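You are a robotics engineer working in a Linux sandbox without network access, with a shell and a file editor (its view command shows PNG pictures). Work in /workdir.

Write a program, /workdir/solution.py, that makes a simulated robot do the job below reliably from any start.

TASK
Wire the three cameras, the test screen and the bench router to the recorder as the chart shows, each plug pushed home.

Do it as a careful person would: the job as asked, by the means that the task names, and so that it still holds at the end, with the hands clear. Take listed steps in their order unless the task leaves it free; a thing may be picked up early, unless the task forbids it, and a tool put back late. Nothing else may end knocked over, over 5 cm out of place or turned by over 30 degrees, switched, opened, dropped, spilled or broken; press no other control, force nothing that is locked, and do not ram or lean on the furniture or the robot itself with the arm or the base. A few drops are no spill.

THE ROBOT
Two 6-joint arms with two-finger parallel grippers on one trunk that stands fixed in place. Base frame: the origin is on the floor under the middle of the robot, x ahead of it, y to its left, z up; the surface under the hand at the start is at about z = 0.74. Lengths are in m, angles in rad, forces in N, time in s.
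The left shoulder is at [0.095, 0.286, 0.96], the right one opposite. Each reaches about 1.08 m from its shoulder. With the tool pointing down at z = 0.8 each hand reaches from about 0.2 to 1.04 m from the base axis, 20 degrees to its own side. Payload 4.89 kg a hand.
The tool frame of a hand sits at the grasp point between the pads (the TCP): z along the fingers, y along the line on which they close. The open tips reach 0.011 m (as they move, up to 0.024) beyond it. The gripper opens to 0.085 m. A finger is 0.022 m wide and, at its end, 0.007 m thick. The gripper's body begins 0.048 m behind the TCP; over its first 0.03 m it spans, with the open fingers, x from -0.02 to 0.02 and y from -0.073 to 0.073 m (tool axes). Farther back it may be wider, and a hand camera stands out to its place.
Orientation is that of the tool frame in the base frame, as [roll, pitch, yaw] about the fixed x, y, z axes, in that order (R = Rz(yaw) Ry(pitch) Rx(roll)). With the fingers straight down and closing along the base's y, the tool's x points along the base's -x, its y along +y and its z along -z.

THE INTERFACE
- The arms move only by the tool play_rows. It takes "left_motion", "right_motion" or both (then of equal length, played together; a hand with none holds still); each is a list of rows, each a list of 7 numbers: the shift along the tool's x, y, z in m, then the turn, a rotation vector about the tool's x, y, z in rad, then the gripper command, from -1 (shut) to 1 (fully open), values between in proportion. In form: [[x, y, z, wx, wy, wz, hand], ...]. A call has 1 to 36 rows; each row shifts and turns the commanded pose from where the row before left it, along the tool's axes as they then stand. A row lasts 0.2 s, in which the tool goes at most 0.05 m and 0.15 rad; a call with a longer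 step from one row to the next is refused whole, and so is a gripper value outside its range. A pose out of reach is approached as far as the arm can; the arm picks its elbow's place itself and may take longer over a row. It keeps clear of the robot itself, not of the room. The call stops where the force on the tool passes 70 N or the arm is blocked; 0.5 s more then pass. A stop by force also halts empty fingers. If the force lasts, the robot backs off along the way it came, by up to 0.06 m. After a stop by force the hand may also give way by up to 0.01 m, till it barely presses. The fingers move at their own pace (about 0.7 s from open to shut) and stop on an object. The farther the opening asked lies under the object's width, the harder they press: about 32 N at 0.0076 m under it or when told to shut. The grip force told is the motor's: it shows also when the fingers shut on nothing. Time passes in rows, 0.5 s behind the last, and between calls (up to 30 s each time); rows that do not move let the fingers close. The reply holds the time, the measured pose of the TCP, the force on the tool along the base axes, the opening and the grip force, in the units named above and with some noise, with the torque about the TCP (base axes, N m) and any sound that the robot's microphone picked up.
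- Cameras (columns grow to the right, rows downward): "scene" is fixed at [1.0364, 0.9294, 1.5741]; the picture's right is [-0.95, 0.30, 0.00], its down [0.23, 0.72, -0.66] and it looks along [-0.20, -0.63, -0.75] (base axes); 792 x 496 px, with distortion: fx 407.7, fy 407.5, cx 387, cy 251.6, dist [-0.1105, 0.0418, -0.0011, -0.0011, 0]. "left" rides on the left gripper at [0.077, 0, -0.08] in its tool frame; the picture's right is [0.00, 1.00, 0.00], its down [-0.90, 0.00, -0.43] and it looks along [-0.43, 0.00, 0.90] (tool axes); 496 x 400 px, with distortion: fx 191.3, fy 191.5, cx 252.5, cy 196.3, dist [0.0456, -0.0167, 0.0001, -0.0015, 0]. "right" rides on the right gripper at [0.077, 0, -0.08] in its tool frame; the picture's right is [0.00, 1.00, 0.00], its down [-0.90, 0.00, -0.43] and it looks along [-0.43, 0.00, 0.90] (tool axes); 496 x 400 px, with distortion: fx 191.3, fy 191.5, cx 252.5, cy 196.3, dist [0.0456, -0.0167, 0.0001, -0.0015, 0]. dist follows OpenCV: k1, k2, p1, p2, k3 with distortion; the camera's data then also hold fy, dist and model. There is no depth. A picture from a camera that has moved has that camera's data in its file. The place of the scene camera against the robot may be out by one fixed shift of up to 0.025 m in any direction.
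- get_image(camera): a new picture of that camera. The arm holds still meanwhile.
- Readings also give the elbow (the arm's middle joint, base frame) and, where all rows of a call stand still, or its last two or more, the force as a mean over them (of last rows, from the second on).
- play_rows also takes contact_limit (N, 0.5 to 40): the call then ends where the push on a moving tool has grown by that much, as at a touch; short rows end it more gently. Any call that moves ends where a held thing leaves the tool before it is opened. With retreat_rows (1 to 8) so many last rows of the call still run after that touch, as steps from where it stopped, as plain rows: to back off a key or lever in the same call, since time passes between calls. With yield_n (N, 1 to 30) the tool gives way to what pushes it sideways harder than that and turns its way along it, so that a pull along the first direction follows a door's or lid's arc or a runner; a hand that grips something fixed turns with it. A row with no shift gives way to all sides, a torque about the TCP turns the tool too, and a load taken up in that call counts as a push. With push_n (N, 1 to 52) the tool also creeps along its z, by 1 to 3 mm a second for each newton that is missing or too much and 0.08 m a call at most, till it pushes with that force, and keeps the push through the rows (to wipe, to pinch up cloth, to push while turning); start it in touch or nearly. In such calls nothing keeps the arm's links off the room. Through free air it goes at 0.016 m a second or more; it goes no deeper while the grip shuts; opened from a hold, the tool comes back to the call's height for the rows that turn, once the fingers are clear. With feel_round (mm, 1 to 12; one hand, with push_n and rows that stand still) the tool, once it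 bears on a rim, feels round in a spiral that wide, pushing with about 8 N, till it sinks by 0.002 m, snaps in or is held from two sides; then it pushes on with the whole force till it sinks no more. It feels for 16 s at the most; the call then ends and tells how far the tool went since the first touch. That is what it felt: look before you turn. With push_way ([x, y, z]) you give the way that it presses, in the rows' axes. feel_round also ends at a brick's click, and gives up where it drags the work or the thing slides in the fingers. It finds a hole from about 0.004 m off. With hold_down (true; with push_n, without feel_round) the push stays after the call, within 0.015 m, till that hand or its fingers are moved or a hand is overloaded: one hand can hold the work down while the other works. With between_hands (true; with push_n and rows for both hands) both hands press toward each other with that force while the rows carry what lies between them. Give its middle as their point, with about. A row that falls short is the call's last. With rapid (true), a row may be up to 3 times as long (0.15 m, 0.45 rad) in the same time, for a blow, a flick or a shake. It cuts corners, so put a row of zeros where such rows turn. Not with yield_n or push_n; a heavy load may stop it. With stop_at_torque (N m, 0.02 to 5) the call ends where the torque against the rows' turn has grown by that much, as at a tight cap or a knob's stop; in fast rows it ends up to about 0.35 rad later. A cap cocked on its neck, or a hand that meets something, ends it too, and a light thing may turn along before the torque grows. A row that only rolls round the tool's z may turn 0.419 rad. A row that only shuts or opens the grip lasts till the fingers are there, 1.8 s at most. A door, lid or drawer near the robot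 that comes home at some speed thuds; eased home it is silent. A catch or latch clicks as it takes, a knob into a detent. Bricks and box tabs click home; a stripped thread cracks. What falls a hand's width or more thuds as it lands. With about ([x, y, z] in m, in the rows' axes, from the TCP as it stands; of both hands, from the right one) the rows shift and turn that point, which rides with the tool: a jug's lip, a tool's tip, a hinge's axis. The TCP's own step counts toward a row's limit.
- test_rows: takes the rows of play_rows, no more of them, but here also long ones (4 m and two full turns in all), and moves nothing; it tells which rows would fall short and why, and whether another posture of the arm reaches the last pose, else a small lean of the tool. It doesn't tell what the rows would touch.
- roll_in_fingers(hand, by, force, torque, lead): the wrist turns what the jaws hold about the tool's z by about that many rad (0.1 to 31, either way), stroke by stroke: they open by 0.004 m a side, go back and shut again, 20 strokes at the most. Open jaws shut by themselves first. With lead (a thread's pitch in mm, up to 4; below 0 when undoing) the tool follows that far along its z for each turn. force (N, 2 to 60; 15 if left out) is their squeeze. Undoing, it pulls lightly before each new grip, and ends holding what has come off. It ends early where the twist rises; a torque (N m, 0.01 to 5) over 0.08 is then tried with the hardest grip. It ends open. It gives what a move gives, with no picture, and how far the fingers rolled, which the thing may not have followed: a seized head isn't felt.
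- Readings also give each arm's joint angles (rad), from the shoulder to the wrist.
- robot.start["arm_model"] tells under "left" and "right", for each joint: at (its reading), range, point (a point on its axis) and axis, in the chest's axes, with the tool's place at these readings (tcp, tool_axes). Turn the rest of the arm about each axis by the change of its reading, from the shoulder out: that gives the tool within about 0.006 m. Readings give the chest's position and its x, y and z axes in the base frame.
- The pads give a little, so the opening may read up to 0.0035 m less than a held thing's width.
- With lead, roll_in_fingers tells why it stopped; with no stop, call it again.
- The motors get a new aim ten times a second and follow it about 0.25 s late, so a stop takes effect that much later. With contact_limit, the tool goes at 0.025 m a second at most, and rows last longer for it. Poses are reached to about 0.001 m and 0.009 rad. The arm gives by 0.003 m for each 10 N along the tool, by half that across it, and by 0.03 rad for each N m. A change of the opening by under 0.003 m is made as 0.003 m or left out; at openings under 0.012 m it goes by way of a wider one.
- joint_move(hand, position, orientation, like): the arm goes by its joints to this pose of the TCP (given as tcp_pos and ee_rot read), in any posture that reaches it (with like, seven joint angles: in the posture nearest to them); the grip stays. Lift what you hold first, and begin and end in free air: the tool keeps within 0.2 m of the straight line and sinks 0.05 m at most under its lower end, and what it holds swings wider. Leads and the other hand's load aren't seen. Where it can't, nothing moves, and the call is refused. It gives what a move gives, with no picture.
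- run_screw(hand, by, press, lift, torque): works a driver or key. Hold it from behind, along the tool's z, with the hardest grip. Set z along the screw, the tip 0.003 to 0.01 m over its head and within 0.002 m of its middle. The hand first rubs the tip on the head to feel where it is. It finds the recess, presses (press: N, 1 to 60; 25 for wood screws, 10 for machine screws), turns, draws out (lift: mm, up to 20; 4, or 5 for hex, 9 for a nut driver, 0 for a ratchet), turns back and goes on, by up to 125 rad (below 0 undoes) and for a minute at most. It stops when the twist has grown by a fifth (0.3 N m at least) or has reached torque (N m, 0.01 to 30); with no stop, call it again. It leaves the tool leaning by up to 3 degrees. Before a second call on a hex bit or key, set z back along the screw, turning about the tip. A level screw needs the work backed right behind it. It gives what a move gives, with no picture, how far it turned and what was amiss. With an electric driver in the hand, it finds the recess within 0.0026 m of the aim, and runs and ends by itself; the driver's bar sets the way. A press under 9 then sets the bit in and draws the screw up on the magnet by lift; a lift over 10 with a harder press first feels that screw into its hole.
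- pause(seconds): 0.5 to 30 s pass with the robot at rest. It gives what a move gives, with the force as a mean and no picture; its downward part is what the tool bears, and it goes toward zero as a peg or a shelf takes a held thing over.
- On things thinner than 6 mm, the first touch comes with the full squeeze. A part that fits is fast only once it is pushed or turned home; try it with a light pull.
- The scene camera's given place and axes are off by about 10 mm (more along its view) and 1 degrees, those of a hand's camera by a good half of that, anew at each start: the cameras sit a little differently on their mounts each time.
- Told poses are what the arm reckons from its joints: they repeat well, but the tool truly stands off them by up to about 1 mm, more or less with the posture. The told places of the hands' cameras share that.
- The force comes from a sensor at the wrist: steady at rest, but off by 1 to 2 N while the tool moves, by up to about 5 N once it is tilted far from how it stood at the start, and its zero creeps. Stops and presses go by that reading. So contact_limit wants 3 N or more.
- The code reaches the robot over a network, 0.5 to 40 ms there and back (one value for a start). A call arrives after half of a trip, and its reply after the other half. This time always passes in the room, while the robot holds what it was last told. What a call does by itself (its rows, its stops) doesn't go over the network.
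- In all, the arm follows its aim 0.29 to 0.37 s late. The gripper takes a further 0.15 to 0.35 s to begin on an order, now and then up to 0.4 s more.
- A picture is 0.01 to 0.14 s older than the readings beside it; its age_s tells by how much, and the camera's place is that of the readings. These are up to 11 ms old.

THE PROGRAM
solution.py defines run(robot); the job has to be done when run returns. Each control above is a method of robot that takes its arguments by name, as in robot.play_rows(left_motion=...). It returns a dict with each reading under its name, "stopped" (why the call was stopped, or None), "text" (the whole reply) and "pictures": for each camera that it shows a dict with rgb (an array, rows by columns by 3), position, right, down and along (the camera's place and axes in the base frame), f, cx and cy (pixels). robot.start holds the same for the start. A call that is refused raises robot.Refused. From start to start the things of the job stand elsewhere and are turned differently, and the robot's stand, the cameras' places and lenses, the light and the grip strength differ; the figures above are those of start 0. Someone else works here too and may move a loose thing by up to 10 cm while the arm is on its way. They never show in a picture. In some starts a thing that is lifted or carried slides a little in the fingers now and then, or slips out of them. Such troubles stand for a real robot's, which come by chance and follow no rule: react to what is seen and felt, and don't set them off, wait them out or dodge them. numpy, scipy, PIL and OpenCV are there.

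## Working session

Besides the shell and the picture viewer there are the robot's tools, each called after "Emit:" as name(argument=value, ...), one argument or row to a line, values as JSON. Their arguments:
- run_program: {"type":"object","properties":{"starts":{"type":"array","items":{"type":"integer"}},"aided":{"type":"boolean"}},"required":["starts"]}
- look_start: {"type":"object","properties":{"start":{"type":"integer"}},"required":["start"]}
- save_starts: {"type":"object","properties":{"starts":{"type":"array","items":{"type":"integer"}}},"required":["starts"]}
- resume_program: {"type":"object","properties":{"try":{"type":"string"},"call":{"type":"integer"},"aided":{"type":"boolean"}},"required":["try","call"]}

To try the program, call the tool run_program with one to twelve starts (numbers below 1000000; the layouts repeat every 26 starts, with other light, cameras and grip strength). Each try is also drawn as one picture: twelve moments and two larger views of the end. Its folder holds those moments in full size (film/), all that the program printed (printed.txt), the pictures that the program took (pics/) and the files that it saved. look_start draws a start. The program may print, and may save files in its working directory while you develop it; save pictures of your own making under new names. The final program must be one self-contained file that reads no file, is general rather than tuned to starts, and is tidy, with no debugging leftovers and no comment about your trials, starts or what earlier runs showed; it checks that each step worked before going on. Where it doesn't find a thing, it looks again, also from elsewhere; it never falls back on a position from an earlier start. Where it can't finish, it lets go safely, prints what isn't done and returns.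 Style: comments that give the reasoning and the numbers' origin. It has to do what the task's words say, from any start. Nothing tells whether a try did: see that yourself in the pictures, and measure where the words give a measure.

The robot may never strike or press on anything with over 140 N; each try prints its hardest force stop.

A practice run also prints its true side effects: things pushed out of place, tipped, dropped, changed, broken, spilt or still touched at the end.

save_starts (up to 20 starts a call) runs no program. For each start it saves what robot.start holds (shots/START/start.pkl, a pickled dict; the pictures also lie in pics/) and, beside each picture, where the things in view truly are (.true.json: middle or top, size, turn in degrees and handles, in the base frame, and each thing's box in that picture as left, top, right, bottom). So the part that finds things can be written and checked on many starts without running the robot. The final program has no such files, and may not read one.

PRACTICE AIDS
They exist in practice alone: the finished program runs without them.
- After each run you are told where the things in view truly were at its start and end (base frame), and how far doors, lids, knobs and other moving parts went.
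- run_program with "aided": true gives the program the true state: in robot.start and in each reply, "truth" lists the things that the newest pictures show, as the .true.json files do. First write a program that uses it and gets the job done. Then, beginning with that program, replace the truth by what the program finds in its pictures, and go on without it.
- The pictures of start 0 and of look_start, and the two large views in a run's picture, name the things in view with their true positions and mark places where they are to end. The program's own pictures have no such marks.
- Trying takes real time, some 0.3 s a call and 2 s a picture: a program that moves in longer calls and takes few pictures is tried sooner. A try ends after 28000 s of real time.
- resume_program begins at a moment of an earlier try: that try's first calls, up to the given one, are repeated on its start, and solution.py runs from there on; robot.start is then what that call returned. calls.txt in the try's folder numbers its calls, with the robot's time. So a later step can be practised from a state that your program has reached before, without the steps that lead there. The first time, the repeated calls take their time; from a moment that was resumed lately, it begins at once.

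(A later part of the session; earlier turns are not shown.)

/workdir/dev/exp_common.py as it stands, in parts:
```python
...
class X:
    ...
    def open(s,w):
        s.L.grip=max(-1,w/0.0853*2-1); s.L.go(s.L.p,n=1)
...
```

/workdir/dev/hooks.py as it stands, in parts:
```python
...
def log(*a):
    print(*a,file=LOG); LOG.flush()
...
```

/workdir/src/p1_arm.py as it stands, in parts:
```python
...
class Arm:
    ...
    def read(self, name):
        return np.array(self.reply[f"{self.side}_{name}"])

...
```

Emit:
run_program(
  starts=[1001,1040,1006,1011,1035,1025,1038,1027],
  aided=true,
)

```text
start 1001: the program ran to its end; ended at 1280 s after 716 calls; force stops 0; side effects: none; picture: runs/019_start1001/film.png
truly, at the start (base frame, m): yellow video lead middle [0.818, 0.486, 0.743]; yellow video plug middle [0.959, 0.627, 0.746], turned -45.0 degrees; yellow video plug middle [0.676, 0.345, 0.746], turned 135.0 degrees; yellow video lead middle [0.861, 0.393, 0.744]; yellow video plug middle [1.035, 0.482, 0.746], turned -72.0 degrees; yellow video plug middle [0.691, 0.292, 0.747], turned 118.0 degrees; yellow video lead middle [0.762, 0.321, 0.744]; yellow video plug middle [0.936, 0.408, 0.747], turned -75.0 degrees; yellow video plug middle [0.598, 0.209, 0.746], turned 123.0 degrees; black screen lead middle [0.645, 0.145, 0.744]; black screen plug middle [0.805, 0.265, 0.746], turned -52.0 degrees; black screen plug middle [0.48, 0.034, 0.746], turned 122.0 degrees; blue network lead middle [0.579, 0.098, 0.743]; blue network plug middle [0.724, 0.236, 0.746], turned -49.0 degrees; blue network plug middle [0.44, -0.048, 0.746], turned 134.0 degrees
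truly, at the end (base frame, m): yellow video lead middle [0.897, 0.429, 0.769]; yellow video plug middle [1.05, 0.47, 0.78], turned -135.0 degrees; yellow video plug middle [0.853, 0.273, 0.78], turned -135.0 degrees; yellow video lead middle [0.85, 0.395, 0.763]; yellow video plug middle [0.993, 0.414, 0.78], turned -135.0 degrees; yellow video plug middle [0.823, 0.244, 0.78], turned -135.0 degrees; yellow video lead middle [0.857, 0.419, 0.759]; yellow video plug middle [0.937, 0.357, 0.78], turned -135.0 degrees; yellow video plug middle [0.882, 0.303, 0.779], turned -135.0 degrees; black screen lead middle [0.665, 0.227, 0.761]; black screen plug middle [0.785, 0.206, 0.78], turned -135.0 degrees; black screen plug middle [0.671, 0.092, 0.78], turned -135.0 degrees; blue network lead middle [0.609, 0.155, 0.759]; blue network plug middle [0.75, 0.167, 0.78], turned -135.0 degrees; blue network plug middle [0.589, 0.006, 0.78], turned -135.0 degrees; sample lamp middle [1.368, 0.527, 0.888], turned -135.0 degrees
All ten plugs are home.

start 1040: the program ran to its end; ended at 998 s after 587 calls; force stops 0; side effects: none; picture: runs/019_start1040/film.png
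truly, at the start (base frame, m): yellow video lead middle [0.866, 0.404, 0.743]; yellow video plug middle [1.035, 0.509, 0.746], turned -57.0 degrees; yellow video plug middle [0.701, 0.29, 0.746], turned 124.0 degrees; yellow video lead middle [0.937, 0.508, 0.743]; yellow video plug middle [1.084, 0.644, 0.746], turned -47.0 degrees; yellow video plug middle [0.791, 0.372, 0.746], turned 133.0 degrees; yellow video lead middle [0.739, 0.235, 0.743]; yellow video plug middle [0.867, 0.387, 0.746], turned -39.0 degrees; yellow video plug middle [0.611, 0.082, 0.746], turned 141.0 degrees; black screen lead middle [0.568, 0.1, 0.743]; black screen plug middle [0.716, 0.234, 0.746], turned -48.0 degrees; black screen plug middle [0.421, -0.034, 0.746], turned 132.0 degrees; blue network lead middle [0.523, 0.184, 0.743]; blue network plug middle [0.669, 0.324, 0.746], turned -46.0 degrees; blue network plug middle [0.377, 0.044, 0.746], turned 134.0 degrees
truly, at the end (base frame, m): yellow video lead middle [0.851, 0.394, 0.757]; yellow video plug middle [0.993, 0.414, 0.779], turned -135.0 degrees; yellow video plug middle [0.823, 0.244, 0.779], turned -136.0 degrees; yellow video lead middle [0.848, 0.415, 0.759]; yellow video plug middle [0.937, 0.358, 0.779], turned -135.0 degrees; yellow video plug middle [0.882, 0.303, 0.78], turned -135.0 degrees; yellow video lead middle [0.898, 0.428, 0.766]; yellow video plug middle [1.05, 0.47, 0.78], turned -135.0 degrees; yellow video plug middle [0.853, 0.273, 0.78], turned -135.0 degrees; black screen lead middle [0.665, 0.227, 0.76]; black screen plug middle [0.785, 0.205, 0.78], turned -135.0 degrees; black screen plug middle [0.671, 0.092, 0.78], turned -135.0 degrees; blue network lead middle [0.609, 0.157,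 0.764]; blue network plug middle [0.75, 0.167, 0.78], turned -135.0 degrees; blue network plug middle [0.589, 0.005, 0.78], turned -135.0 degrees; sample lamp middle [1.368, 0.527, 0.888], turned -135.0 degrees
All ten plugs are home.

start 1006: the program ran to its end; ended at 934 s after 551 calls; force stops 0; side effects: none; picture: runs/019_start1006/film.png
truly, at the start (base frame, m): yellow video lead middle [0.83, 0.561, 0.743]; yellow video plug middle [0.972, 0.701, 0.746], turned -46.0 degrees; yellow video plug middle [0.687, 0.421, 0.746], turned 134.0 degrees; yellow video lead middle [0.872, 0.508, 0.743]; yellow video plug middle [1.027, 0.633, 0.746], turned -51.0 degrees; yellow video plug middle [0.717, 0.382, 0.746], turned 129.0 degrees; yellow video lead middle [0.725, 0.284, 0.743]; yellow video plug middle [0.864, 0.427, 0.746], turned -44.0 degrees; yellow video plug middle [0.585, 0.142, 0.746], turned 136.0 degrees; black screen lead middle [0.537, 0.155, 0.743]; black screen plug middle [0.681, 0.293, 0.746], turned -46.0 degrees; black screen plug middle [0.393, 0.017, 0.746], turned 134.0 degrees; blue network lead middle [0.513, 0.206, 0.743]; blue network plug middle [0.658, 0.348, 0.746], turned -45.0 degrees; blue network plug middle [0.369, 0.064, 0.746], turned 135.0 degrees; caddy leaflet middle [0.828, -0.199, 0.873], turned 45.0 degrees
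truly, at the end (base frame, m): yellow video lead middle [0.815, 0.429, 0.759]; yellow video plug middle [0.958, 0.449, 0.78], turned -134.0 degrees; yellow video plug middle [0.788, 0.279, 0.78], turned -135.0 degrees; yellow video lead middle [0.865, 0.462, 0.762]; yellow video plug middle [1.014, 0.506, 0.78], turned -135.0 degrees; yellow video plug middle [0.817, 0.309, 0.78], turned -135.0 degrees; yellow video lead middle [0.807, 0.447, 0.76]; yellow video plug middle [0.901, 0.393, 0.78], turned -135.0 degrees; yellow video plug middle [0.847, 0.338, 0.78], turned -135.0 degrees; black screen lead middle [0.63, 0.262, 0.76]; black screen plug middle [0.749, 0.241, 0.78], turned -135.0 degrees; black screen plug middle [0.636, 0.128, 0.78], turned -135.0 degrees; blue network lead middle [0.573, 0.192, 0.763]; blue network plug middle [0.714, 0.202, 0.78], turned -134.0 degrees; blue network plug middle [0.553, 0.041, 0.78], turned -135.0 degrees; sample lamp middle [1.333, 0.562, 0.888], turned -135.0 degrees
All ten plugs are home.

start 1011: the program ran to its end; ended at 999 s after 582 calls; force stops 0; side effects: none; picture: runs/019_start1011/film.png
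truly, at the start (base frame, m): yellow video lead middle [0.858, 0.558, 0.743]; yellow video plug middle [1.012, 0.685, 0.746], turned -50.0 degrees; yellow video plug middle [0.704, 0.43, 0.746], turned 130.0 degrees; yellow video lead middle [0.913, 0.467, 0.743]; yellow video plug middle [1.035, 0.624, 0.746], turned -38.0 degrees; yellow video plug middle [0.79, 0.309, 0.746], turned 142.0 degrees; yellow video lead middle [0.701, 0.269, 0.743]; yellow video plug middle [0.832, 0.419, 0.746], turned -41.0 degrees; yellow video plug middle [0.57, 0.119, 0.746], turned 139.0 degrees; black screen lead middle [0.561, 0.172, 0.743]; black screen plug middle [0.688, 0.327, 0.746], turned -39.0 degrees; black screen plug middle [0.435, 0.018, 0.746], turned 141.0 degrees; blue network lead middle [0.489, 0.19, 0.743]; blue network plug middle [0.635, 0.33, 0.746], turned -46.0 degrees; blue network plug middle [0.342, 0.05, 0.746], turned 134.0 degrees; caddy leaflet middle [0.828, -0.199, 0.873], turned 45.0 degrees
truly, at the end (base frame, m): yellow video lead middle [0.814, 0.43, 0.763]; yellow video plug middle [0.957, 0.449, 0.781], turned -134.0 degrees; yellow video plug middle [0.787, 0.279, 0.78], turned -135.0 degrees; yellow video lead middle [0.808, 0.448, 0.761]; yellow video plug middle [0.901, 0.393, 0.78], turned -135.0 degrees; yellow video plug middle [0.847, 0.338, 0.78], turned -135.0 degrees; yellow video lead middle [0.865, 0.463, 0.763]; yellow video plug middle [1.014, 0.506, 0.78], turned -135.0 degrees; yellow video plug middle [0.817, 0.309, 0.78], turned -136.0 degrees; black screen lead middle [0.63, 0.262, 0.76]; black screen plug middle [0.749, 0.241, 0.78], turned -135.0 degrees; black screen plug middle [0.636, 0.128, 0.78], turned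 -135.0 degrees; blue network lead middle [0.573, 0.192, 0.763]; blue network plug middle [0.714, 0.202, 0.78], turned -134.0 degrees; blue network plug middle [0.553, 0.041, 0.78], turned -135.0 degrees; sample lamp middle [1.333, 0.562, 0.888], turned -135.0 degrees
All ten plugs are home.

start 1035: the program ran to its end; ended at 994 s after 582 calls; force stops 0; side effects: none; picture: runs/019_start1035/film.png
truly, at the start (base frame, m): yellow video lead middle [0.838, 0.598, 0.744]; yellow video plug middle [1.009, 0.702, 0.746], turned -59.0 degrees; yellow video plug middle [0.662, 0.505, 0.746], turned 118.0 degrees; yellow video lead middle [0.775, 0.57, 0.743]; yellow video plug middle [0.907, 0.716, 0.746], turned -45.0 degrees; yellow video plug middle [0.633, 0.437, 0.746], turned 122.0 degrees; yellow video lead middle [0.692, 0.378, 0.743]; yellow video plug middle [0.849, 0.501, 0.746], turned -52.0 degrees; yellow video plug middle [0.534, 0.255, 0.746], turned 128.0 degrees; black screen lead middle [0.461, 0.206, 0.743]; black screen plug middle [0.576, 0.369, 0.746], turned -35.0 degrees; black screen plug middle [0.346, 0.043, 0.746], turned 145.0 degrees; blue network lead middle [0.427, 0.285, 0.743]; blue network plug middle [0.567, 0.431, 0.746], turned -44.0 degrees; blue network plug middle [0.286, 0.139, 0.746], turned 136.0 degrees; caddy leaflet middle [0.758, -0.128, 0.873], turned 45.0 degrees
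truly, at the end (base frame, m): yellow video lead middle [0.793, 0.533, 0.763]; yellow video plug middle [0.944, 0.576, 0.78], turned -135.0 degrees; yellow video lead middle [0.744, 0.5, 0.759]; yellow video plug middle [0.887, 0.52, 0.78], turned -135.0 degrees; yellow video lead middle [0.736, 0.518, 0.76]; yellow video plug middle [0.831, 0.464, 0.78], turned -135.0 degrees; black screen lead middle [0.559, 0.333, 0.759]; black screen plug middle [0.678, 0.312, 0.779], turned -135.0 degrees; black screen plug middle [0.565, 0.199, 0.78], turned -135.0 degrees; blue network lead middle [0.502, 0.263, 0.763]; blue network plug middle [0.644, 0.273, 0.78], turned -134.0 degrees; blue network plug middle [0.483, 0.111, 0.78], turned -135.0 degrees; sample lamp middle [1.262, 0.633, 0.888], turned -135.0 degrees; wiring chart middle [1.079, 0.3, 0.873], turned -144.0 degrees
All ten plugs are home.

start 1025: the program ran to its end; ended at 1182 s after 666 calls; force stops 0; side effects: none; picture: runs/019_start1025/film.png
truly, at the start (base frame, m): yellow video lead middle [0.79, 0.579, 0.743]; yellow video plug middle [0.938, 0.713, 0.746], turned -48.0 degrees; yellow video plug middle [0.642, 0.445, 0.746], turned 132.0 degrees; yellow video lead middle [0.87, 0.531, 0.744]; yellow video plug middle [1.03, 0.65, 0.746], turned -55.0 degrees; yellow video plug middle [0.711, 0.412, 0.746], turned 126.0 degrees; yellow video lead middle [0.765, 0.405, 0.744]; yellow video plug middle [0.919, 0.525, 0.747], turned -63.0 degrees; yellow video plug middle [0.631, 0.258, 0.747], turned 141.0 degrees; black screen lead middle [0.582, 0.228, 0.743]; black screen plug middle [0.749, 0.338, 0.746], turned -56.0 degrees; black screen plug middle [0.415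, 0.119, 0.746], turned 123.0 degrees; blue network lead middle [0.481, 0.245, 0.743]; blue network plug middle [0.629, 0.383, 0.746], turned -47.0 degrees; blue network plug middle [0.333, 0.107, 0.746], turned 133.0 degrees; caddy leaflet middle [0.793, -0.164, 0.873], turned 45.0 degrees
truly, at the end (base frame, m): yellow video lead middle [0.78, 0.465, 0.758]; yellow video plug middle [0.923, 0.485, 0.78], turned -135.0 degrees; yellow video lead middle [0.773, 0.484, 0.762]; yellow video plug middle [0.866, 0.428, 0.78], turned -135.0 degrees; yellow video lead middle [0.829, 0.498, 0.763]; yellow video plug middle [0.979, 0.541, 0.781], turned -134.0 degrees; yellow video plug middle [0.782, 0.344, 0.78], turned -136.0 degrees; black screen lead middle [0.595, 0.298, 0.76]; black screen plug middle [0.601, 0.163, 0.78], turned -135.0 degrees; blue network lead middle [0.538, 0.228, 0.764]; blue network plug middle [0.679, 0.237, 0.78], turned -134.0 degrees; blue network plug middle [0.518, 0.076, 0.78], turned -135.0 degrees; sample lamp middle [1.298, 0.598, 0.888], turned -135.0 degrees
All ten plugs are home.

start 1038: the program ran to its end; ended at 1368 s after 886 calls; force stops 0; side effects: none; picture: runs/019_start1038/film.png
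truly, at the start (base frame, m): yellow video lead middle [0.934, 0.564, 0.744]; yellow video plug middle [1.09, 0.69, 0.746], turned -52.0 degrees; yellow video plug middle [0.772, 0.449, 0.746], turned 125.0 degrees; yellow video lead middle [0.882, 0.543, 0.743]; yellow video plug middle [0.999, 0.704, 0.746], turned -37.0 degrees; yellow video plug middle [0.763, 0.384, 0.746], turned 140.0 degrees; yellow video lead middle [0.735, 0.267, 0.743]; yellow video plug middle [0.875, 0.404, 0.746], turned -49.0 degrees; yellow video plug middle [0.581, 0.15, 0.746], turned 117.0 degrees; black screen lead middle [0.648, 0.165, 0.745]; black screen plug middle [0.781, 0.312, 0.746], turned -40.0 degrees; black screen plug middle [0.504, 0.03, 0.746], turned 131.0 degrees; blue network lead middle [0.517, 0.2, 0.743]; blue network plug middle [0.658, 0.346, 0.746], turned -44.0 degrees; blue network plug middle [0.377, 0.054, 0.746], turned 136.0 degrees; caddy leaflet middle [0.828, -0.199, 0.873], turned 45.0 degrees
truly, at the end (base frame, m): yellow video lead middle [0.863, 0.464, 0.766]; yellow video plug middle [1.014, 0.506, 0.78], turned -135.0 degrees; yellow video plug middle [0.817, 0.309, 0.78], turned -136.0 degrees; yellow video lead middle [0.81, 0.449, 0.76]; yellow video plug middle [0.901, 0.393, 0.78], turned -135.0 degrees; yellow video plug middle [0.847, 0.338, 0.78], turned -135.0 degrees; yellow video lead middle [0.816, 0.431, 0.762]; yellow video plug middle [0.958, 0.449, 0.78], turned -135.0 degrees; yellow video plug middle [0.788, 0.279, 0.78], turned -136.0 degrees; black screen lead middle [0.629, 0.262, 0.759]; black screen plug middle [0.749, 0.241, 0.779], turned -135.0 degrees; black screen plug middle [0.636, 0.128, 0.779], turned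 -135.0 degrees; blue network lead middle [0.573, 0.192, 0.763]; blue network plug middle [0.714, 0.202, 0.78], turned -134.0 degrees; blue network plug middle [0.553, 0.041, 0.78], turned -135.0 degrees; sample lamp middle [1.333, 0.562, 0.888], turned -135.0 degrees
Not done: no plug is home in GATE.

start 1027: the program ran to its end; ended at 1079 s after 636 calls; force stops 0; side effects: none; picture: runs/019_start1027/film.png
truly, at the start (base frame, m): yellow video lead middle [0.818, 0.486, 0.743]; yellow video plug middle [0.959, 0.627, 0.746], turned -45.0 degrees; yellow video plug middle [0.676, 0.345, 0.746], turned 135.0 degrees; yellow video lead middle [0.861, 0.393, 0.744]; yellow video plug middle [1.035, 0.482, 0.746], turned -72.0 degrees; yellow video plug middle [0.691, 0.292, 0.747], turned 118.0 degrees; yellow video lead middle [0.762, 0.321, 0.744]; yellow video plug middle [0.936, 0.408, 0.747], turned -75.0 degrees; yellow video plug middle [0.598, 0.209, 0.746], turned 123.0 degrees; black screen lead middle [0.645, 0.145, 0.744]; black screen plug middle [0.805, 0.265, 0.746], turned -52.0 degrees; black screen plug middle [0.48, 0.034, 0.746], turned 122.0 degrees; blue network lead middle [0.579, 0.098, 0.743]; blue network plug middle [0.724, 0.236, 0.746], turned -49.0 degrees; blue network plug middle [0.44, -0.048, 0.746], turned 134.0 degrees; caddy leaflet middle [0.864, -0.234, 0.873], turned 45.0 degrees
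truly, at the end (base frame, m): yellow video lead middle [0.898, 0.429, 0.769]; yellow video plug middle [1.05, 0.471, 0.78], turned -135.0 degrees; yellow video plug middle [0.853, 0.273, 0.78], turned -136.0 degrees; yellow video lead middle [0.85, 0.395, 0.763]; yellow video plug middle [0.993, 0.414, 0.78], turned -135.0 degrees; yellow video plug middle [0.823, 0.244, 0.78], turned -135.0 degrees; yellow video lead middle [0.854, 0.417, 0.759]; yellow video plug middle [0.937, 0.357, 0.78], turned -135.0 degrees; yellow video plug middle [0.882, 0.303, 0.78], turned -135.0 degrees; black screen lead middle [0.664, 0.227, 0.76]; black screen plug middle [0.785, 0.206, 0.78], turned -135.0 degrees; black screen plug middle [0.672, 0.092, 0.78], turned -135.0 degrees; blue network lead middle [0.609, 0.155, 0.759]; blue network plug middle [0.75, 0.167, 0.78], turned -135.0 degrees; blue network plug middle [0.589, 0.006, 0.78], turned -135.0 degrees; sample lamp middle [1.368, 0.527, 0.888], turned -135.0 degrees
All ten plugs are home.
```

```bash
cd /workdir; ./lg.sh runs/019_start1038 runs/019_start1001;  ./lg.sh runs/019* | grep -oE "^[0-9_a-z]+|\{[^}]*\}|FAIL|lost|STOP\S*|pop\S*|thud\S*" | tr '\n' ' '; awk '/-> GATE/{n++} n==1' runs/019_start1038/log.txt | grep -v leads | cut -c1-140 | head -60
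```

```text
019_start1038 | 0 y-66,-42>y-106,-170 s | 1 y27,-108>CAM 1 | 2 y-108,-171>y-238,-85 s | 3 b130,-154>NET | 4 k63,-44>k103,-141 s | 5 y-24,-150>CAM 2 | 6 y156,-91>CAM 3 feel | 7 k94,-146>SCREEN | 8 y-331,-160>GATE lost 
  shove -0.007615251852566514 False FAIL | 9 GATE>GATE 
  shove 0.00021268495739636822 True | 10 y-237,-93>STAIRS | 11 y-270,-120>LOBBY | 12 k439,-53>TEST SCREEN 
  shove -0.0016394843358271613 True | 13 b462,-164>ROUTER | 14 GATE>GATE 
  shove -0.0020284392495628426 False FAIL | 15 GATE>GATE lost 
  shove -0.002185593372485556 False FAIL | 16 GATE>GATE 
  shove -0.0016930494654815234 False FAIL
019_start1001 | 0 y-112,-51>y-352,-170 | 1 y41,-129>y41,-85 s FAIL | 2 y42,-126>y42,-85 c | 3 y36,-106>y76,-85 s | 4 y79,-82>CAM 1 | 5 y116,-191>CAM 2 | 6 k81,-43>k81,-170 s | 7 y142,-148>y142,-113 s | 8 y142,-110>CAM 3 | 9 b161,-79>NET | 10 k81,-169>SCREEN | 11 k447,-122>k447,-170 s | 12 k447,-168>TEST SCREEN | 13 y-334,-157>GATE | 14 y-209,-76>STAIRS | 15 y-261,-191>LOBBY | 16 b513,-83>ROUTER
019_start1001 FAIL 019_start1006 {9 7+11 7+11 7 11} {8+5 8 7+5 7 13} 019_start1011 019_start1025 {8 7+13 6+13 13 12} 019_start1027 019_start1035 {16+8 12+8 12+26 8 16} {13 13+11 11+11 12 14} 019_start1038 lost FAIL FAIL lost FAIL FAIL 019_start1040 MOVE 8 yel(-331,-160,7 h188 p1) -> GATE 0.0 push [188.  25.   0.] 0.0
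      377 643  p [-289.6 -162.7  109.8] F [ 0.6 -0.5  0.3] w 28.8 0.0 
      379 646  p [-295.3 -155.2  155.4] F [ 1.   0.3 -0.1] w 22.8 0.1 
      380 650 {'contact_limit': 7.0} p [-295.5 -154.7   82. ] F [ 0.7 -0.1 -0.1] w 22.8 0.0 
  there [1.0, 1.0]
  close 0.95 yel(-330,-160,7 h187 p3) error [-1.  -1.6  1.2 -1.6  2.8  0.  -4.4]
      382 653 {'contact_limit': 4.0} p [-310.6 -157.7   46.4] F [0.6 0.1 0.2] w 22.8 0.0 
      383 654 {'contact_limit': 4.0} p [-319.7 -158.6   27.5] F [0.6 0.4 0.5] w 22.8 0.1 
      384 656  p [-319.7 -158.6   27.5] F [0.7 0.4 0.6] w 13.2 29.8 
      385 668 {'contact_limit': 7.0} p [-77.3 -65.7  86.5] F [ 0.6 -0.8 -0.1] w 12.8 30.0 
      386 670 {'contact_limit': 7.0} p [-75.7 -46.2  58. ] F [ 0.7 -1.1  0. ] w 12.8 30.1 
      387 672  p [-75.8 -46.3  58.2] F [ 0.7 -1.  -0.1] w 12.8 29.7 
  front [-76.1 -34.1  38.3  90.   -5. ]
      389 672  p [-75.6 -43.8  58.4] F [ 0.6 -0.9  0.1] w 12.8 29.8 
      390 673  p [-76.1 -42.2  58.4] F [ 0.7 -1.1 -0.3] w 12.8 29.7 
      391 674  p [-75.6 -39.6  58.5] F [ 0.2 -0.9 -0.2] w 12.8 30.0 
      392 675  p [-75.9 -38.   58.4] F [ 0.4 -1.3  0.3] w 12.8 29.4 
      393 676  p [-76.  -36.5  58.3] F [ 0.7 -1.1 -0.3] w 12.8 29.7 
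      394 676  p [-75.7 -34.8  57.9] F [ 1.4 -4.1  0.3] w 12.8 29.9 
      395 677  p [-75.7 -33.8  57.8] F [ 2.3 -7.1  0.7] w 12.8 30.2 
      396 678  p [-75.7 -33.1  57.8] F [ 1.9 -9.3  0.6] w 12.8 30.0 
      397 679  p [-75.7 -32.5  58.2] F [  3.3 -12.7   0.9] w 12.8 29.9 
      398 680  p [-75.7 -31.9  58.3] F [  3.1 -16.8   1.1] w 12.8 30.2 
      399 680  p [-75.5 -30.9  58.5] F [  2.9 -20.6  -0.4] w 12.8 29.9 
      400 681  p [-75.6 -30.2  58.5] F [  4.  -25.2   1.6] w 12.8 29.4 
      401 682  p [-75.5 -30.3  58.5] F [ 0.8 -2.5 -0.5] w 12.8 29.7 
      402 683  p [-75.6 -32.4  55.1] F [-0.6 -3.2 -0.8] w 12.8 30.0 
      403 684  p [-75.6 -32.4  55.1] F [ 0.8 -7.6  0.1] w 12.8 29.6 
      404 685  p [-75.7 -32.4  55.2] F [  3.4 -15.1   0.7] w 12.8 29.7 
      405 686  p [-75.7 -32.3  55.3] F [  2.5 -17.2   0.9] w 12.8 29.6 
      406 686  p [-75.7 -32.2  55.4] F [  2.3 -22.8   1.2] w 12.8 29.6 
      407 687  p [-75.7 -32.1  55.6] F [  1.9 -28.6  -0.1] w 12.8 29.8 
      408 688  p [-75.7 -32.1  55.6] F [-1.4 -2.  -0.7] w 12.8 29.2 
      409 689  p [-75.6 -31.9  55.9] F [ 0.7 -0.8  0.1] w 20.8 0.1 
      410 690  p [-75.4 -66.5  53.6] F [ 0.4 -0.7 -0.3] w 20.8 0.1 
      411 692  p [-75.4 -66.4  53.7] F [ 0.5 -0.6  0.1] w 10.0 0.0 
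      412 693  p [-75.4 -66.4  53.8] F [ 0.8 -0.7  0. ] w 10.0 0.0 
      413 694  p [-75.9 -64.7  53.9] F [ 0.6 -0.9  0. ] w 10.0 0.0 
      414 694  p [-76.1 -62.1  53.7] F [ 0.9 -0.5  0. ] w 10.0 0.1 
      415 695  p [-76.2 -60.6  53.7] F [ 0.6 -1.2 -0.1] w 10.0 0.0 
      416 696  p [-75.6 -58.2  53.7] F [ 0.6 -1.1 -0.1] w 10.0 0.1 
      417 697  p [-75.6 -56.9  53.6] F [-0.1 -3.3 -0.2] w 10.0 0.2 
      418 698  p [-76.4 -56.5  53.8] F [  0.7 -10.5   0. ] w 6.8 0.0 
      419 700  p [-75.9 -56.   53.5] F [  1.8 -11.7   0. ] w 10.4 2.7 
      420 701  p [-75.9 -55.9  53.6] F [  2.1 -17.7   0.5] w 10.4 2.4 
      421 702  p [-75.9 -55.6  53.6] F [  1.9 -22.    0.4] w 10.0 29.6 
      422 704  p [-75.8 -53.1  54.6] F [ 0.4 -3.3  0.4] w 10.0 11.2 ['stopped in row 1 (left hand): the held thing left the tool; the comman
      423 705  p [-75.8 -49.8  54.2] F [1.2 0.6 0.3] w 12.8 8.1 
      424 707  p [-76.1 -49.8  54.2] F [ 1.9 -5.   0.8] w 12.8 15.7 
      425 707  p [-76.1 -49.8  54.3] F [  2.1 -11.3   1.2] w 12.8 16.0 
      426 708  p [-76.7 -49.9  54.5] F [  2.5 -14.8   1.2] w 13.2 15.6 
      427 709  p [-76.9 -48.9  55. ] F [  1.1 -17.2   0.8] w 13.2 16.4 
      428 710  p [-76.4 -46.8  54.9] F [  0.6 -16.1   0.4] w 13.2 16.1 
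      429 711  p [-76.6 -44.8  55.3] F [  1.6 -17.6   1. ] w 13.2 16.2 
      430 711  p [-76.6 -44.8  55.4] F [ 0.9 -2.1  0. ] w 13.2 15.6 
  shove -0.007615251852566514 False
      431 712  p [-76.1 -44.9  55. ] F [-0.5  3.2  0.3] w 13.2 16.1 
      432 714  p [-76.  -44.9  54.9] F [ 0.5 -1.2  0.1] w 16.4 0.0 
  FAILED
      433 717 {'contact_limit': 7.0} p [-76.6 -73.2  96.8] F [ 0.7 -0.7  0. ] w 16.4 0.0 
```

```bash
cd /workdir && L=runs/019_start1038/log.txt; grep -E "mount" $L; grep inspect $L | awk '{printf "%s ", $0} NR%10==0{print ""}' | sed 's/ *inspect//g' | cut -c1-400 | head -2; awk '/^MOVE 9 /,/seen/' $L | cut -c1-100 | tail -22 | head -18;  awk '/^MOVE 12 /,/seen/' $L | cut -c1-100 | tail -40 | head -36; awk '/^MOVE 14 /,/seen/' $L | cut -c1-100 | tail -18 | head -13; echo; for r in runs/01[1349]*; do grep inspect $r/log.txt | head -10 | sed 's/.*\[//; s/\]//' | awk '{print $2}' | sort -n | awk 'NR==1{a=$1} NR==5{m=$1} END{printf "%s/%s/%s  ", a,m,$1}'; done
```

```text
mount [ 0.0025 -0.0007  0.0016  0.0001  0.0144  0.0109] origin [0.8583 0.3291 0.7399] counts [4 2 5 6 6 8 6 4 9 2]
 STAIRS 0.94 [-0.4 -0.   0. ] CAM 1 0.81 [0.1 1.3 0.4] CAM 3 0.87 [-0.6  0.2  0.8] CAM 2 0.91 [-0.4  0.3  0.9] TEST SCREEN 0.88 [-0.1  0.5 -0.5] GATE 0.91 [-0.3 -2.3 -0.1] LOBBY 0.87 [-0.2  0.2 -0.2] ROUTER 0.77 [ 0.1  0.3 -0.9] NET 0.79 [-0.6  1.4 -0.2] SCREEN 0.75 [-0.7  0.  -0.4] 
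 STAIRS 0.89 [ 0.1 -0.2  0.7] SCREEN 0.75 [-0.5  0.1 -0.7] CAM 3 0.89 [-0.5 -0.6  1.2] CAM 2 0.92 [-0.3 -0.7  1.3] TEST SCREEN 0.83 [-0.2  0.4  0. ] GATE 0.94 [-0.   0.2  0.9] LOBBY 0.86 [-0.5  0.4 -0.9] ROUTER 0.67 [ 0.2  0.5 -1. ] NET 0.72 [-0.5  1.9 -0.1] CAM 1 0.92 [ 0.4 -0.4  0.8] 
      458 758  p [-76.1 -25.7  60. ] F [ 2.8 -1.1  0.5] w 13.2 30.3 
      459 759  p [-76.4 -25.7  60.2] F [ 0.3 -0.4  0.2] w 20.8 0.0 
      460 761  p [-77.  -64.   57.4] F [ 0.4 -0.1 -0.1] w 20.8 0.0 
      461 762  p [-77.  -64.   57.5] F [ 0.5 -0.1 -0.2] w 10.0 0.0 
      462 763  p [-76.4 -63.   56.4] F [0.6 0.2 0. ] w 10.0 0.0 
      463 764  p [-76.6 -61.6  56.5] F [ 0.5 -0.1  0.1] w 10.0 0.2 
      464 765  p [-76.3 -59.4  56.7] F [ 0.6 -0.3 -0.2] w 10.0 0.1 
      465 766  p [-76.4 -57.7  56.6] F [ 0.3 -0.6 -0.3] w 10.0 0.1 
      466 766  p [-76.7 -56.3  56.7] F [ 0.7 -0.7  0. ] w 10.0 0.0 
      467 767  p [-76.4 -53.7  56.5] F [ 0.7 -0.4 -0.1] w 10.0 0.1 
      468 768  p [-76.4 -52.2  56.4] F [ 0.4 -0.6  0.1] w 10.0 0.1 
      469 770  p [-77.8 -51.2  57.4] F [-0.1 -4.   1.2] w 9.6 0.0 ['heard: snap']
      470 770  p [-77.  -50.5  57.3] F [-0.1 -8.2  0.5] w 10.0 0.3 
      471 771  p [-77.2 -50.3  57.4] F [  2.6 -13.9   1.1] w 10.0 1.0 
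      472 772  p [-77.1 -50.1  57.4] F [  1.5 -18.    1.4] w 10.0 0.2 
      473 773  p [-76.8 -50.4  57.4] F [-0.1 -3.2 -0.2] w 10.0 0.8 
  shove 0.00021268495739636822 True
      474 773  p [-77.1 -51.1  57.5] F [ 0.9 -0.1 -0.3] w 9.6 0.3 
      601 976  p [298.4 -36.9  61.4] F [ 0.8 -1.3 -0.2] w 21.2 29.9 
      602 977  p [298.4 -35.8  60.9] F [ 1.1 -3.6 -1.5] w 21.2 29.8 
      603 978  p [298.6 -35.   60.7] F [ 0.6 -7.  -0.6] w 21.2 29.9 
      604 978  p [298.8 -34.2  61. ] F [  1.1 -11.4   0.4] w 21.2 30.3 
      605 979  p [299.  -33.6  61.1] F [  0.9 -15.1   1.6] w 21.2 29.8 
      606 980  p [299.2 -32.3  61.2] F [  1.4 -17.1   2. ] w 21.2 29.6 
      607 981  p [298.9 -30.9  61.3] F [  2.6 -21.7   0.1] w 21.2 30.2 
      608 981  p [299.  -30.7  61.5] F [  1.7 -27.6   0.6] w 21.2 30.1 
      609 982  p [299.  -30.7  61.6] F [ 1.1 -2.  -1.1] w 21.2 30.1 
      610 983  p [299.2 -33.1  58.1] F [ 3.5 -0.8 -1.1] w 21.2 30.0 
      611 984  p [299.3 -33.1  58.2] F [ 1.9 -8.   0.6] w 21.2 29.7 
      612 985  p [299.3 -33.   58.3] F [  1.8 -12.3   1. ] w 21.2 29.5 
      613 986  p [299.4 -32.9  58.5] F [  0.9 -18.5   1.9] w 21.2 29.6 
      614 987  p [299.3 -32.9  58.9] F [  0.9 -26.4   1.4] w 21.2 29.8 
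      615 987  p [299.3 -32.9  58.8] F [ 0.3 -1.  -0.5] w 21.2 29.9 
      616 988  p [299.3 -32.9  58.8] F [ 0.8 -0.9  0.2] w 28.8 0.1 
      617 990  p [299.5 -65.9  55.5] F [ 0.6 -0.5 -0.2] w 28.8 0.0 
      618 992  p [299.5 -65.9  55.5] F [ 0.8 -0.6  0.1] w 10.0 0.1 
      619 993  p [299.5 -65.9  55.5] F [ 0.8 -0.5  0.1] w 10.0 0.0 
      620 994  p [299.  -64.   55.7] F [ 0.5 -0.6  0.3] w 10.0 0.1 
      621 994  p [299.5 -61.8  55.7] F [ 0.6 -0.9  0.1] w 10.0 0.1 
      622 995  p [299.1 -60.4  55.7] F [ 0.8 -0.8  0.1] w 10.0 0.0 
      623 996  p [299.8 -57.6  55.5] F [ 0.6 -0.8 -0.3] w 10.0 0.1 
      624 997  p [299.4 -56.1  55.6] F [ 0.6 -1.3 -0.1] w 10.0 0.0 
      625 998  p [299.3 -55.2  55.6] F [ 0.7 -5.4  0.1] w 10.0 0.0 
      626 998  p [299.4 -55.   55.6] F [ -0.1 -12.    0.8] w 10.0 0.0 
      627 999  p [299.4 -54.8  55.6] F [ -0.2 -16.9   1.4] w 10.0 0.1 
      628 1000  p [299.3 -54.6  55.1] F [  2.3 -23.1   1.1] w 10.0 0.0 
      629 1001  p [299.3 -54.5  55. ] F [  0.  -28.1   0.7] w 10.0 0.1 
      630 1001  p [299.2 -54.4  54.7] F [  1.8 -33.8   0.3] w 10.0 0.3 
      631 1002  p [299.1 -54.1  54.5] F [  0.9 -39.7   0.3] w 10.0 0.7 
      632 1004  p [299.3 -50.2  56.5] F [  2.6 -33.5   3.8] w 6.8 6.3 ['heard: snap']
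      633 1004  p [299.3 -50.   56.7] F [  1.7 -40.4   4.6] w 6.8 6.8 
      634 1005  p [299.5 -50.3  56.8] F [ 0.8 -3.2  0. ] w 6.4 5.9 
  shove -0.0016394843358271613 True
      635 1006  p [299.  -51.   57.4] F [3.  1.3 0.4] w 6.4 4.7 
      736 1163  p [-77.3 -50.7  56.6] F [ 2.1 -8.8  1.6] w 10.4 0.8 
      737 1164  p [-77.2 -50.5  56.9] F [  0.4 -12.7   1.6] w 10.0 0.6 
      738 1165  p [-77.3 -50.2  57. ] F [  3.4 -18.8  -0.1] w 10.4 1.3 
      739 1166  p [-76.6 -49.   56.9] F [  3.2 -20.    0.2] w 10.4 1.9 
      740 1167  p [-76.8 -49.   56.9] F [  3.8 -24.9   2.2] w 10.8 1.7 
      741 1167  p [-76.5 -48.8  57.2] F [  2.5 -28.4   1.1] w 10.4 1.0 
      742 1168  p [-76.2 -48.6  58.2] F [  2.6 -34.    2.7] w 10.4 1.0 
      743 1169  p [-76.4 -48.3  59.2] F [  2.6 -40.1   4. ] w 10.4 0.7 
      744 1170  p [-76.7 -48.2  59.3] F [  2.9 -44.2   3.7] w 10.4 1.2 
      745 1170  p [-76.9 -48.   59. ] F [  2.8 -49.5   4. ] w 10.4 1.1 
      746 1172  p [-76.9 -48.8  59.1] F [ 1.8 -2.8 -0.1] w 9.6 1.4 
  shove -0.0020284392495628426 False
      747 1173  p [-76.8 -49.   59.1] F [ 3.2  0.1 -0.6] w 9.6 0.8 

-0.6/0.2/1.3  -0./0.3/1.9  -0.7/0.2/1.3  -0.2/0.3/1.1  -0.3/0.1/1.1  -0.3/0.3/1.4  -0.8/0.4/1.9  0.1/0.3/1.8  -0.4/0.5/2.2  -0.1/0.6/2.5  0.3/0.6/1.5  -0.4/0.4/1.5  -0./0.6/1.9  0./0.5/1.2  -0.3/0.2/0.7  //  -1.9/-0./1.5  -0.1/0.5/1.9  -0.4/0.1/1.  -0.6/0./1.6  0./0.5/2.  -0.4/0.3/1.8  -1.5/0.4/1.3  -0.8/0./0.7  -1./0.4/1.3  -0.2/0.2/1.5  0.3/0.5/1.9  -1./0.3/1.  -0.1/0.4/2.2  -0.3/0.3/2.5  -1.4/0.2/1.6  -2.3/0.2/1.4  -1.1/0.6/1.4  
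```

```bash
cd /workdir && cat > dev/t_stats.py <<'EOF'
import glob,re,sys,numpy as np
np.set_printoptions(precision=2,suppress=True,linewidth=200)
E=[];F=[]
for f in sorted(sum([glob.glob(f'runs/{p}*/log.txt') for p in sys.argv[1:]],[])):
    for m in open(f).read().split('MOVE ')[1:]:
        c=re.search(r'close \S+ (\w+)\(\S+?,\S+?,(\d+) .*error \[(.*)\]',m); fr=re.search(r'front \[(.*)\]',m)
        if c and fr:
            e=list(map(float,c[3].split())); t=list(map(float,fr[1].split()))
            body=m[m.index('front'):]; pre=body.split('heard: snap')[0]
            Fy=[-float(x.split()[1]) for x in re.findall(r'F \[(.*?)\]',pre)]
            z=[float(x.split()[2]) for x in re.findall(r' p \[(.*?)\]',pre)]
            rock=np.any(np.diff(z)<-1.5) if len(z)>1 else False
            E.append(e+t+[max(Fy),'feel' in m,rock,'shove' in m,['yel','bla','blu'].index(c[1])]); F.append(f.split('/')[1])
E=np.array(E); print(len(E),'feel',E[:,13].sum(),'rock',E[:,14].sum(),'shove',E[:,15].sum())
print('xyz err mean',E[:,:3].mean(0),'sd',E[:,:3].std(0),'heading sd',E[:,3].std())
print('true pitch hist',np.unique(E[:,5],return_counts=True))
for k in (0,0.3,0.5,0.7,1): print('shrink',k,'pitch err sd',(k*E[:,4]-E[:,5]).std().round(2),'max',abs(k*E[:,4]-E[:,5]).max())
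print('big true',E[abs(E[:,5])>=3][:,[4,5,2]].T)
print('front z',E[:,9].mean(),E[:,9].std(),'pitch',E[:,11].mean(),E[:,11].std(),'corr z',np.corrcoef(E[:,9],E[:,2])[0,1])
print('feel cases: z,pitch,head,kind',E[E[:,13]>0][:,[9,11,10,16]].T)
for k in range(3): print(k,'force pct',np.percentile(E[E[:,16]==k,12],[10,50,90,100]))
print([(F[i],E[i,12],int(E[i,16])) for i in np.nonzero(E[:,14])[0]])
EOF
python dev/t_stats.py 011 013 014 019
```

```text
320 feel 25.0 rock 8.0 shove 2.0
xyz err mean [0.03 0.53 0.17] sd [1.09 0.84 0.42] heading sd 15.211401944630014
true pitch hist (array([0., 1., 2., 3., 5., 7.]), array([314,   2,   1,   1,   1,   1]))
shrink 0 pitch err sd 0.52 max 7.0
shrink 0.3 pitch err sd 0.53 max 5.89
shrink 0.5 pitch err sd 0.58 max 5.15
shrink 0.7 pitch err sd 0.68 max 5.0
shrink 1 pitch err sd 0.86 max 5.0
big true [[-0.1  0.   3.7]
 [ 3.   5.   7. ]
 [-0.1 -2.3 -0.5]]
front z 39.23156250000001 0.6378460304758117 pitch -1.959375 1.1353301763694121 corr z -0.6567990466346972
feel cases: z,pitch,head,kind [[39.9 39.9 40.1 39.2 40.2 39.2 39.4 38.7 37.9 38.4 38.6 39.3 39.9 39.1 39.  38.  39.  39.  39.3 39.  39.1 39.9 39.  39.  39.1]
 [-5.  -1.  -3.   0.  -3.  -2.  -2.  -2.  -7.  -2.  -2.  -2.  -2.  -2.  -2.  -9.  -4.  -2.  -2.  -2.  -2.  -2.  -2.  -2.  -2. ]
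 [90.  90.9 89.  91.  89.  90.  90.  90.  90.  91.  90.  90.  90.1 90.1 90.1 90.1 89.1 90.1 90.  90.1 90.1 90.  90.1 90.1 90. ]
 [ 2.   2.   1.   1.   2.   0.   2.   0.   0.   0.   0.   0.   0.   2.   0.   0.   2.   0.   0.   0.   0.   0.   0.   0.   0. ]]
0 force pct [ 9.1  14.45 21.4  34.  ]
1 force pct [11.2  16.1  21.95 39.7 ]
2 force pct [ 9.96 13.55 19.   31.  ]
[('011_start5', np.float64(35.1), 1), ('013_start12', np.float64(34.0), 0), ('013_start9', np.float64(28.6), 2), ('014_start23', np.float64(33.7), 0), ('014_start8', np.float64(28.7), 0), ('019_start1038', np.float64(26.1), 1), ('019_start1038', np.float64(28.6), 0), ('019_start1038', np.float64(39.7), 1)]
```

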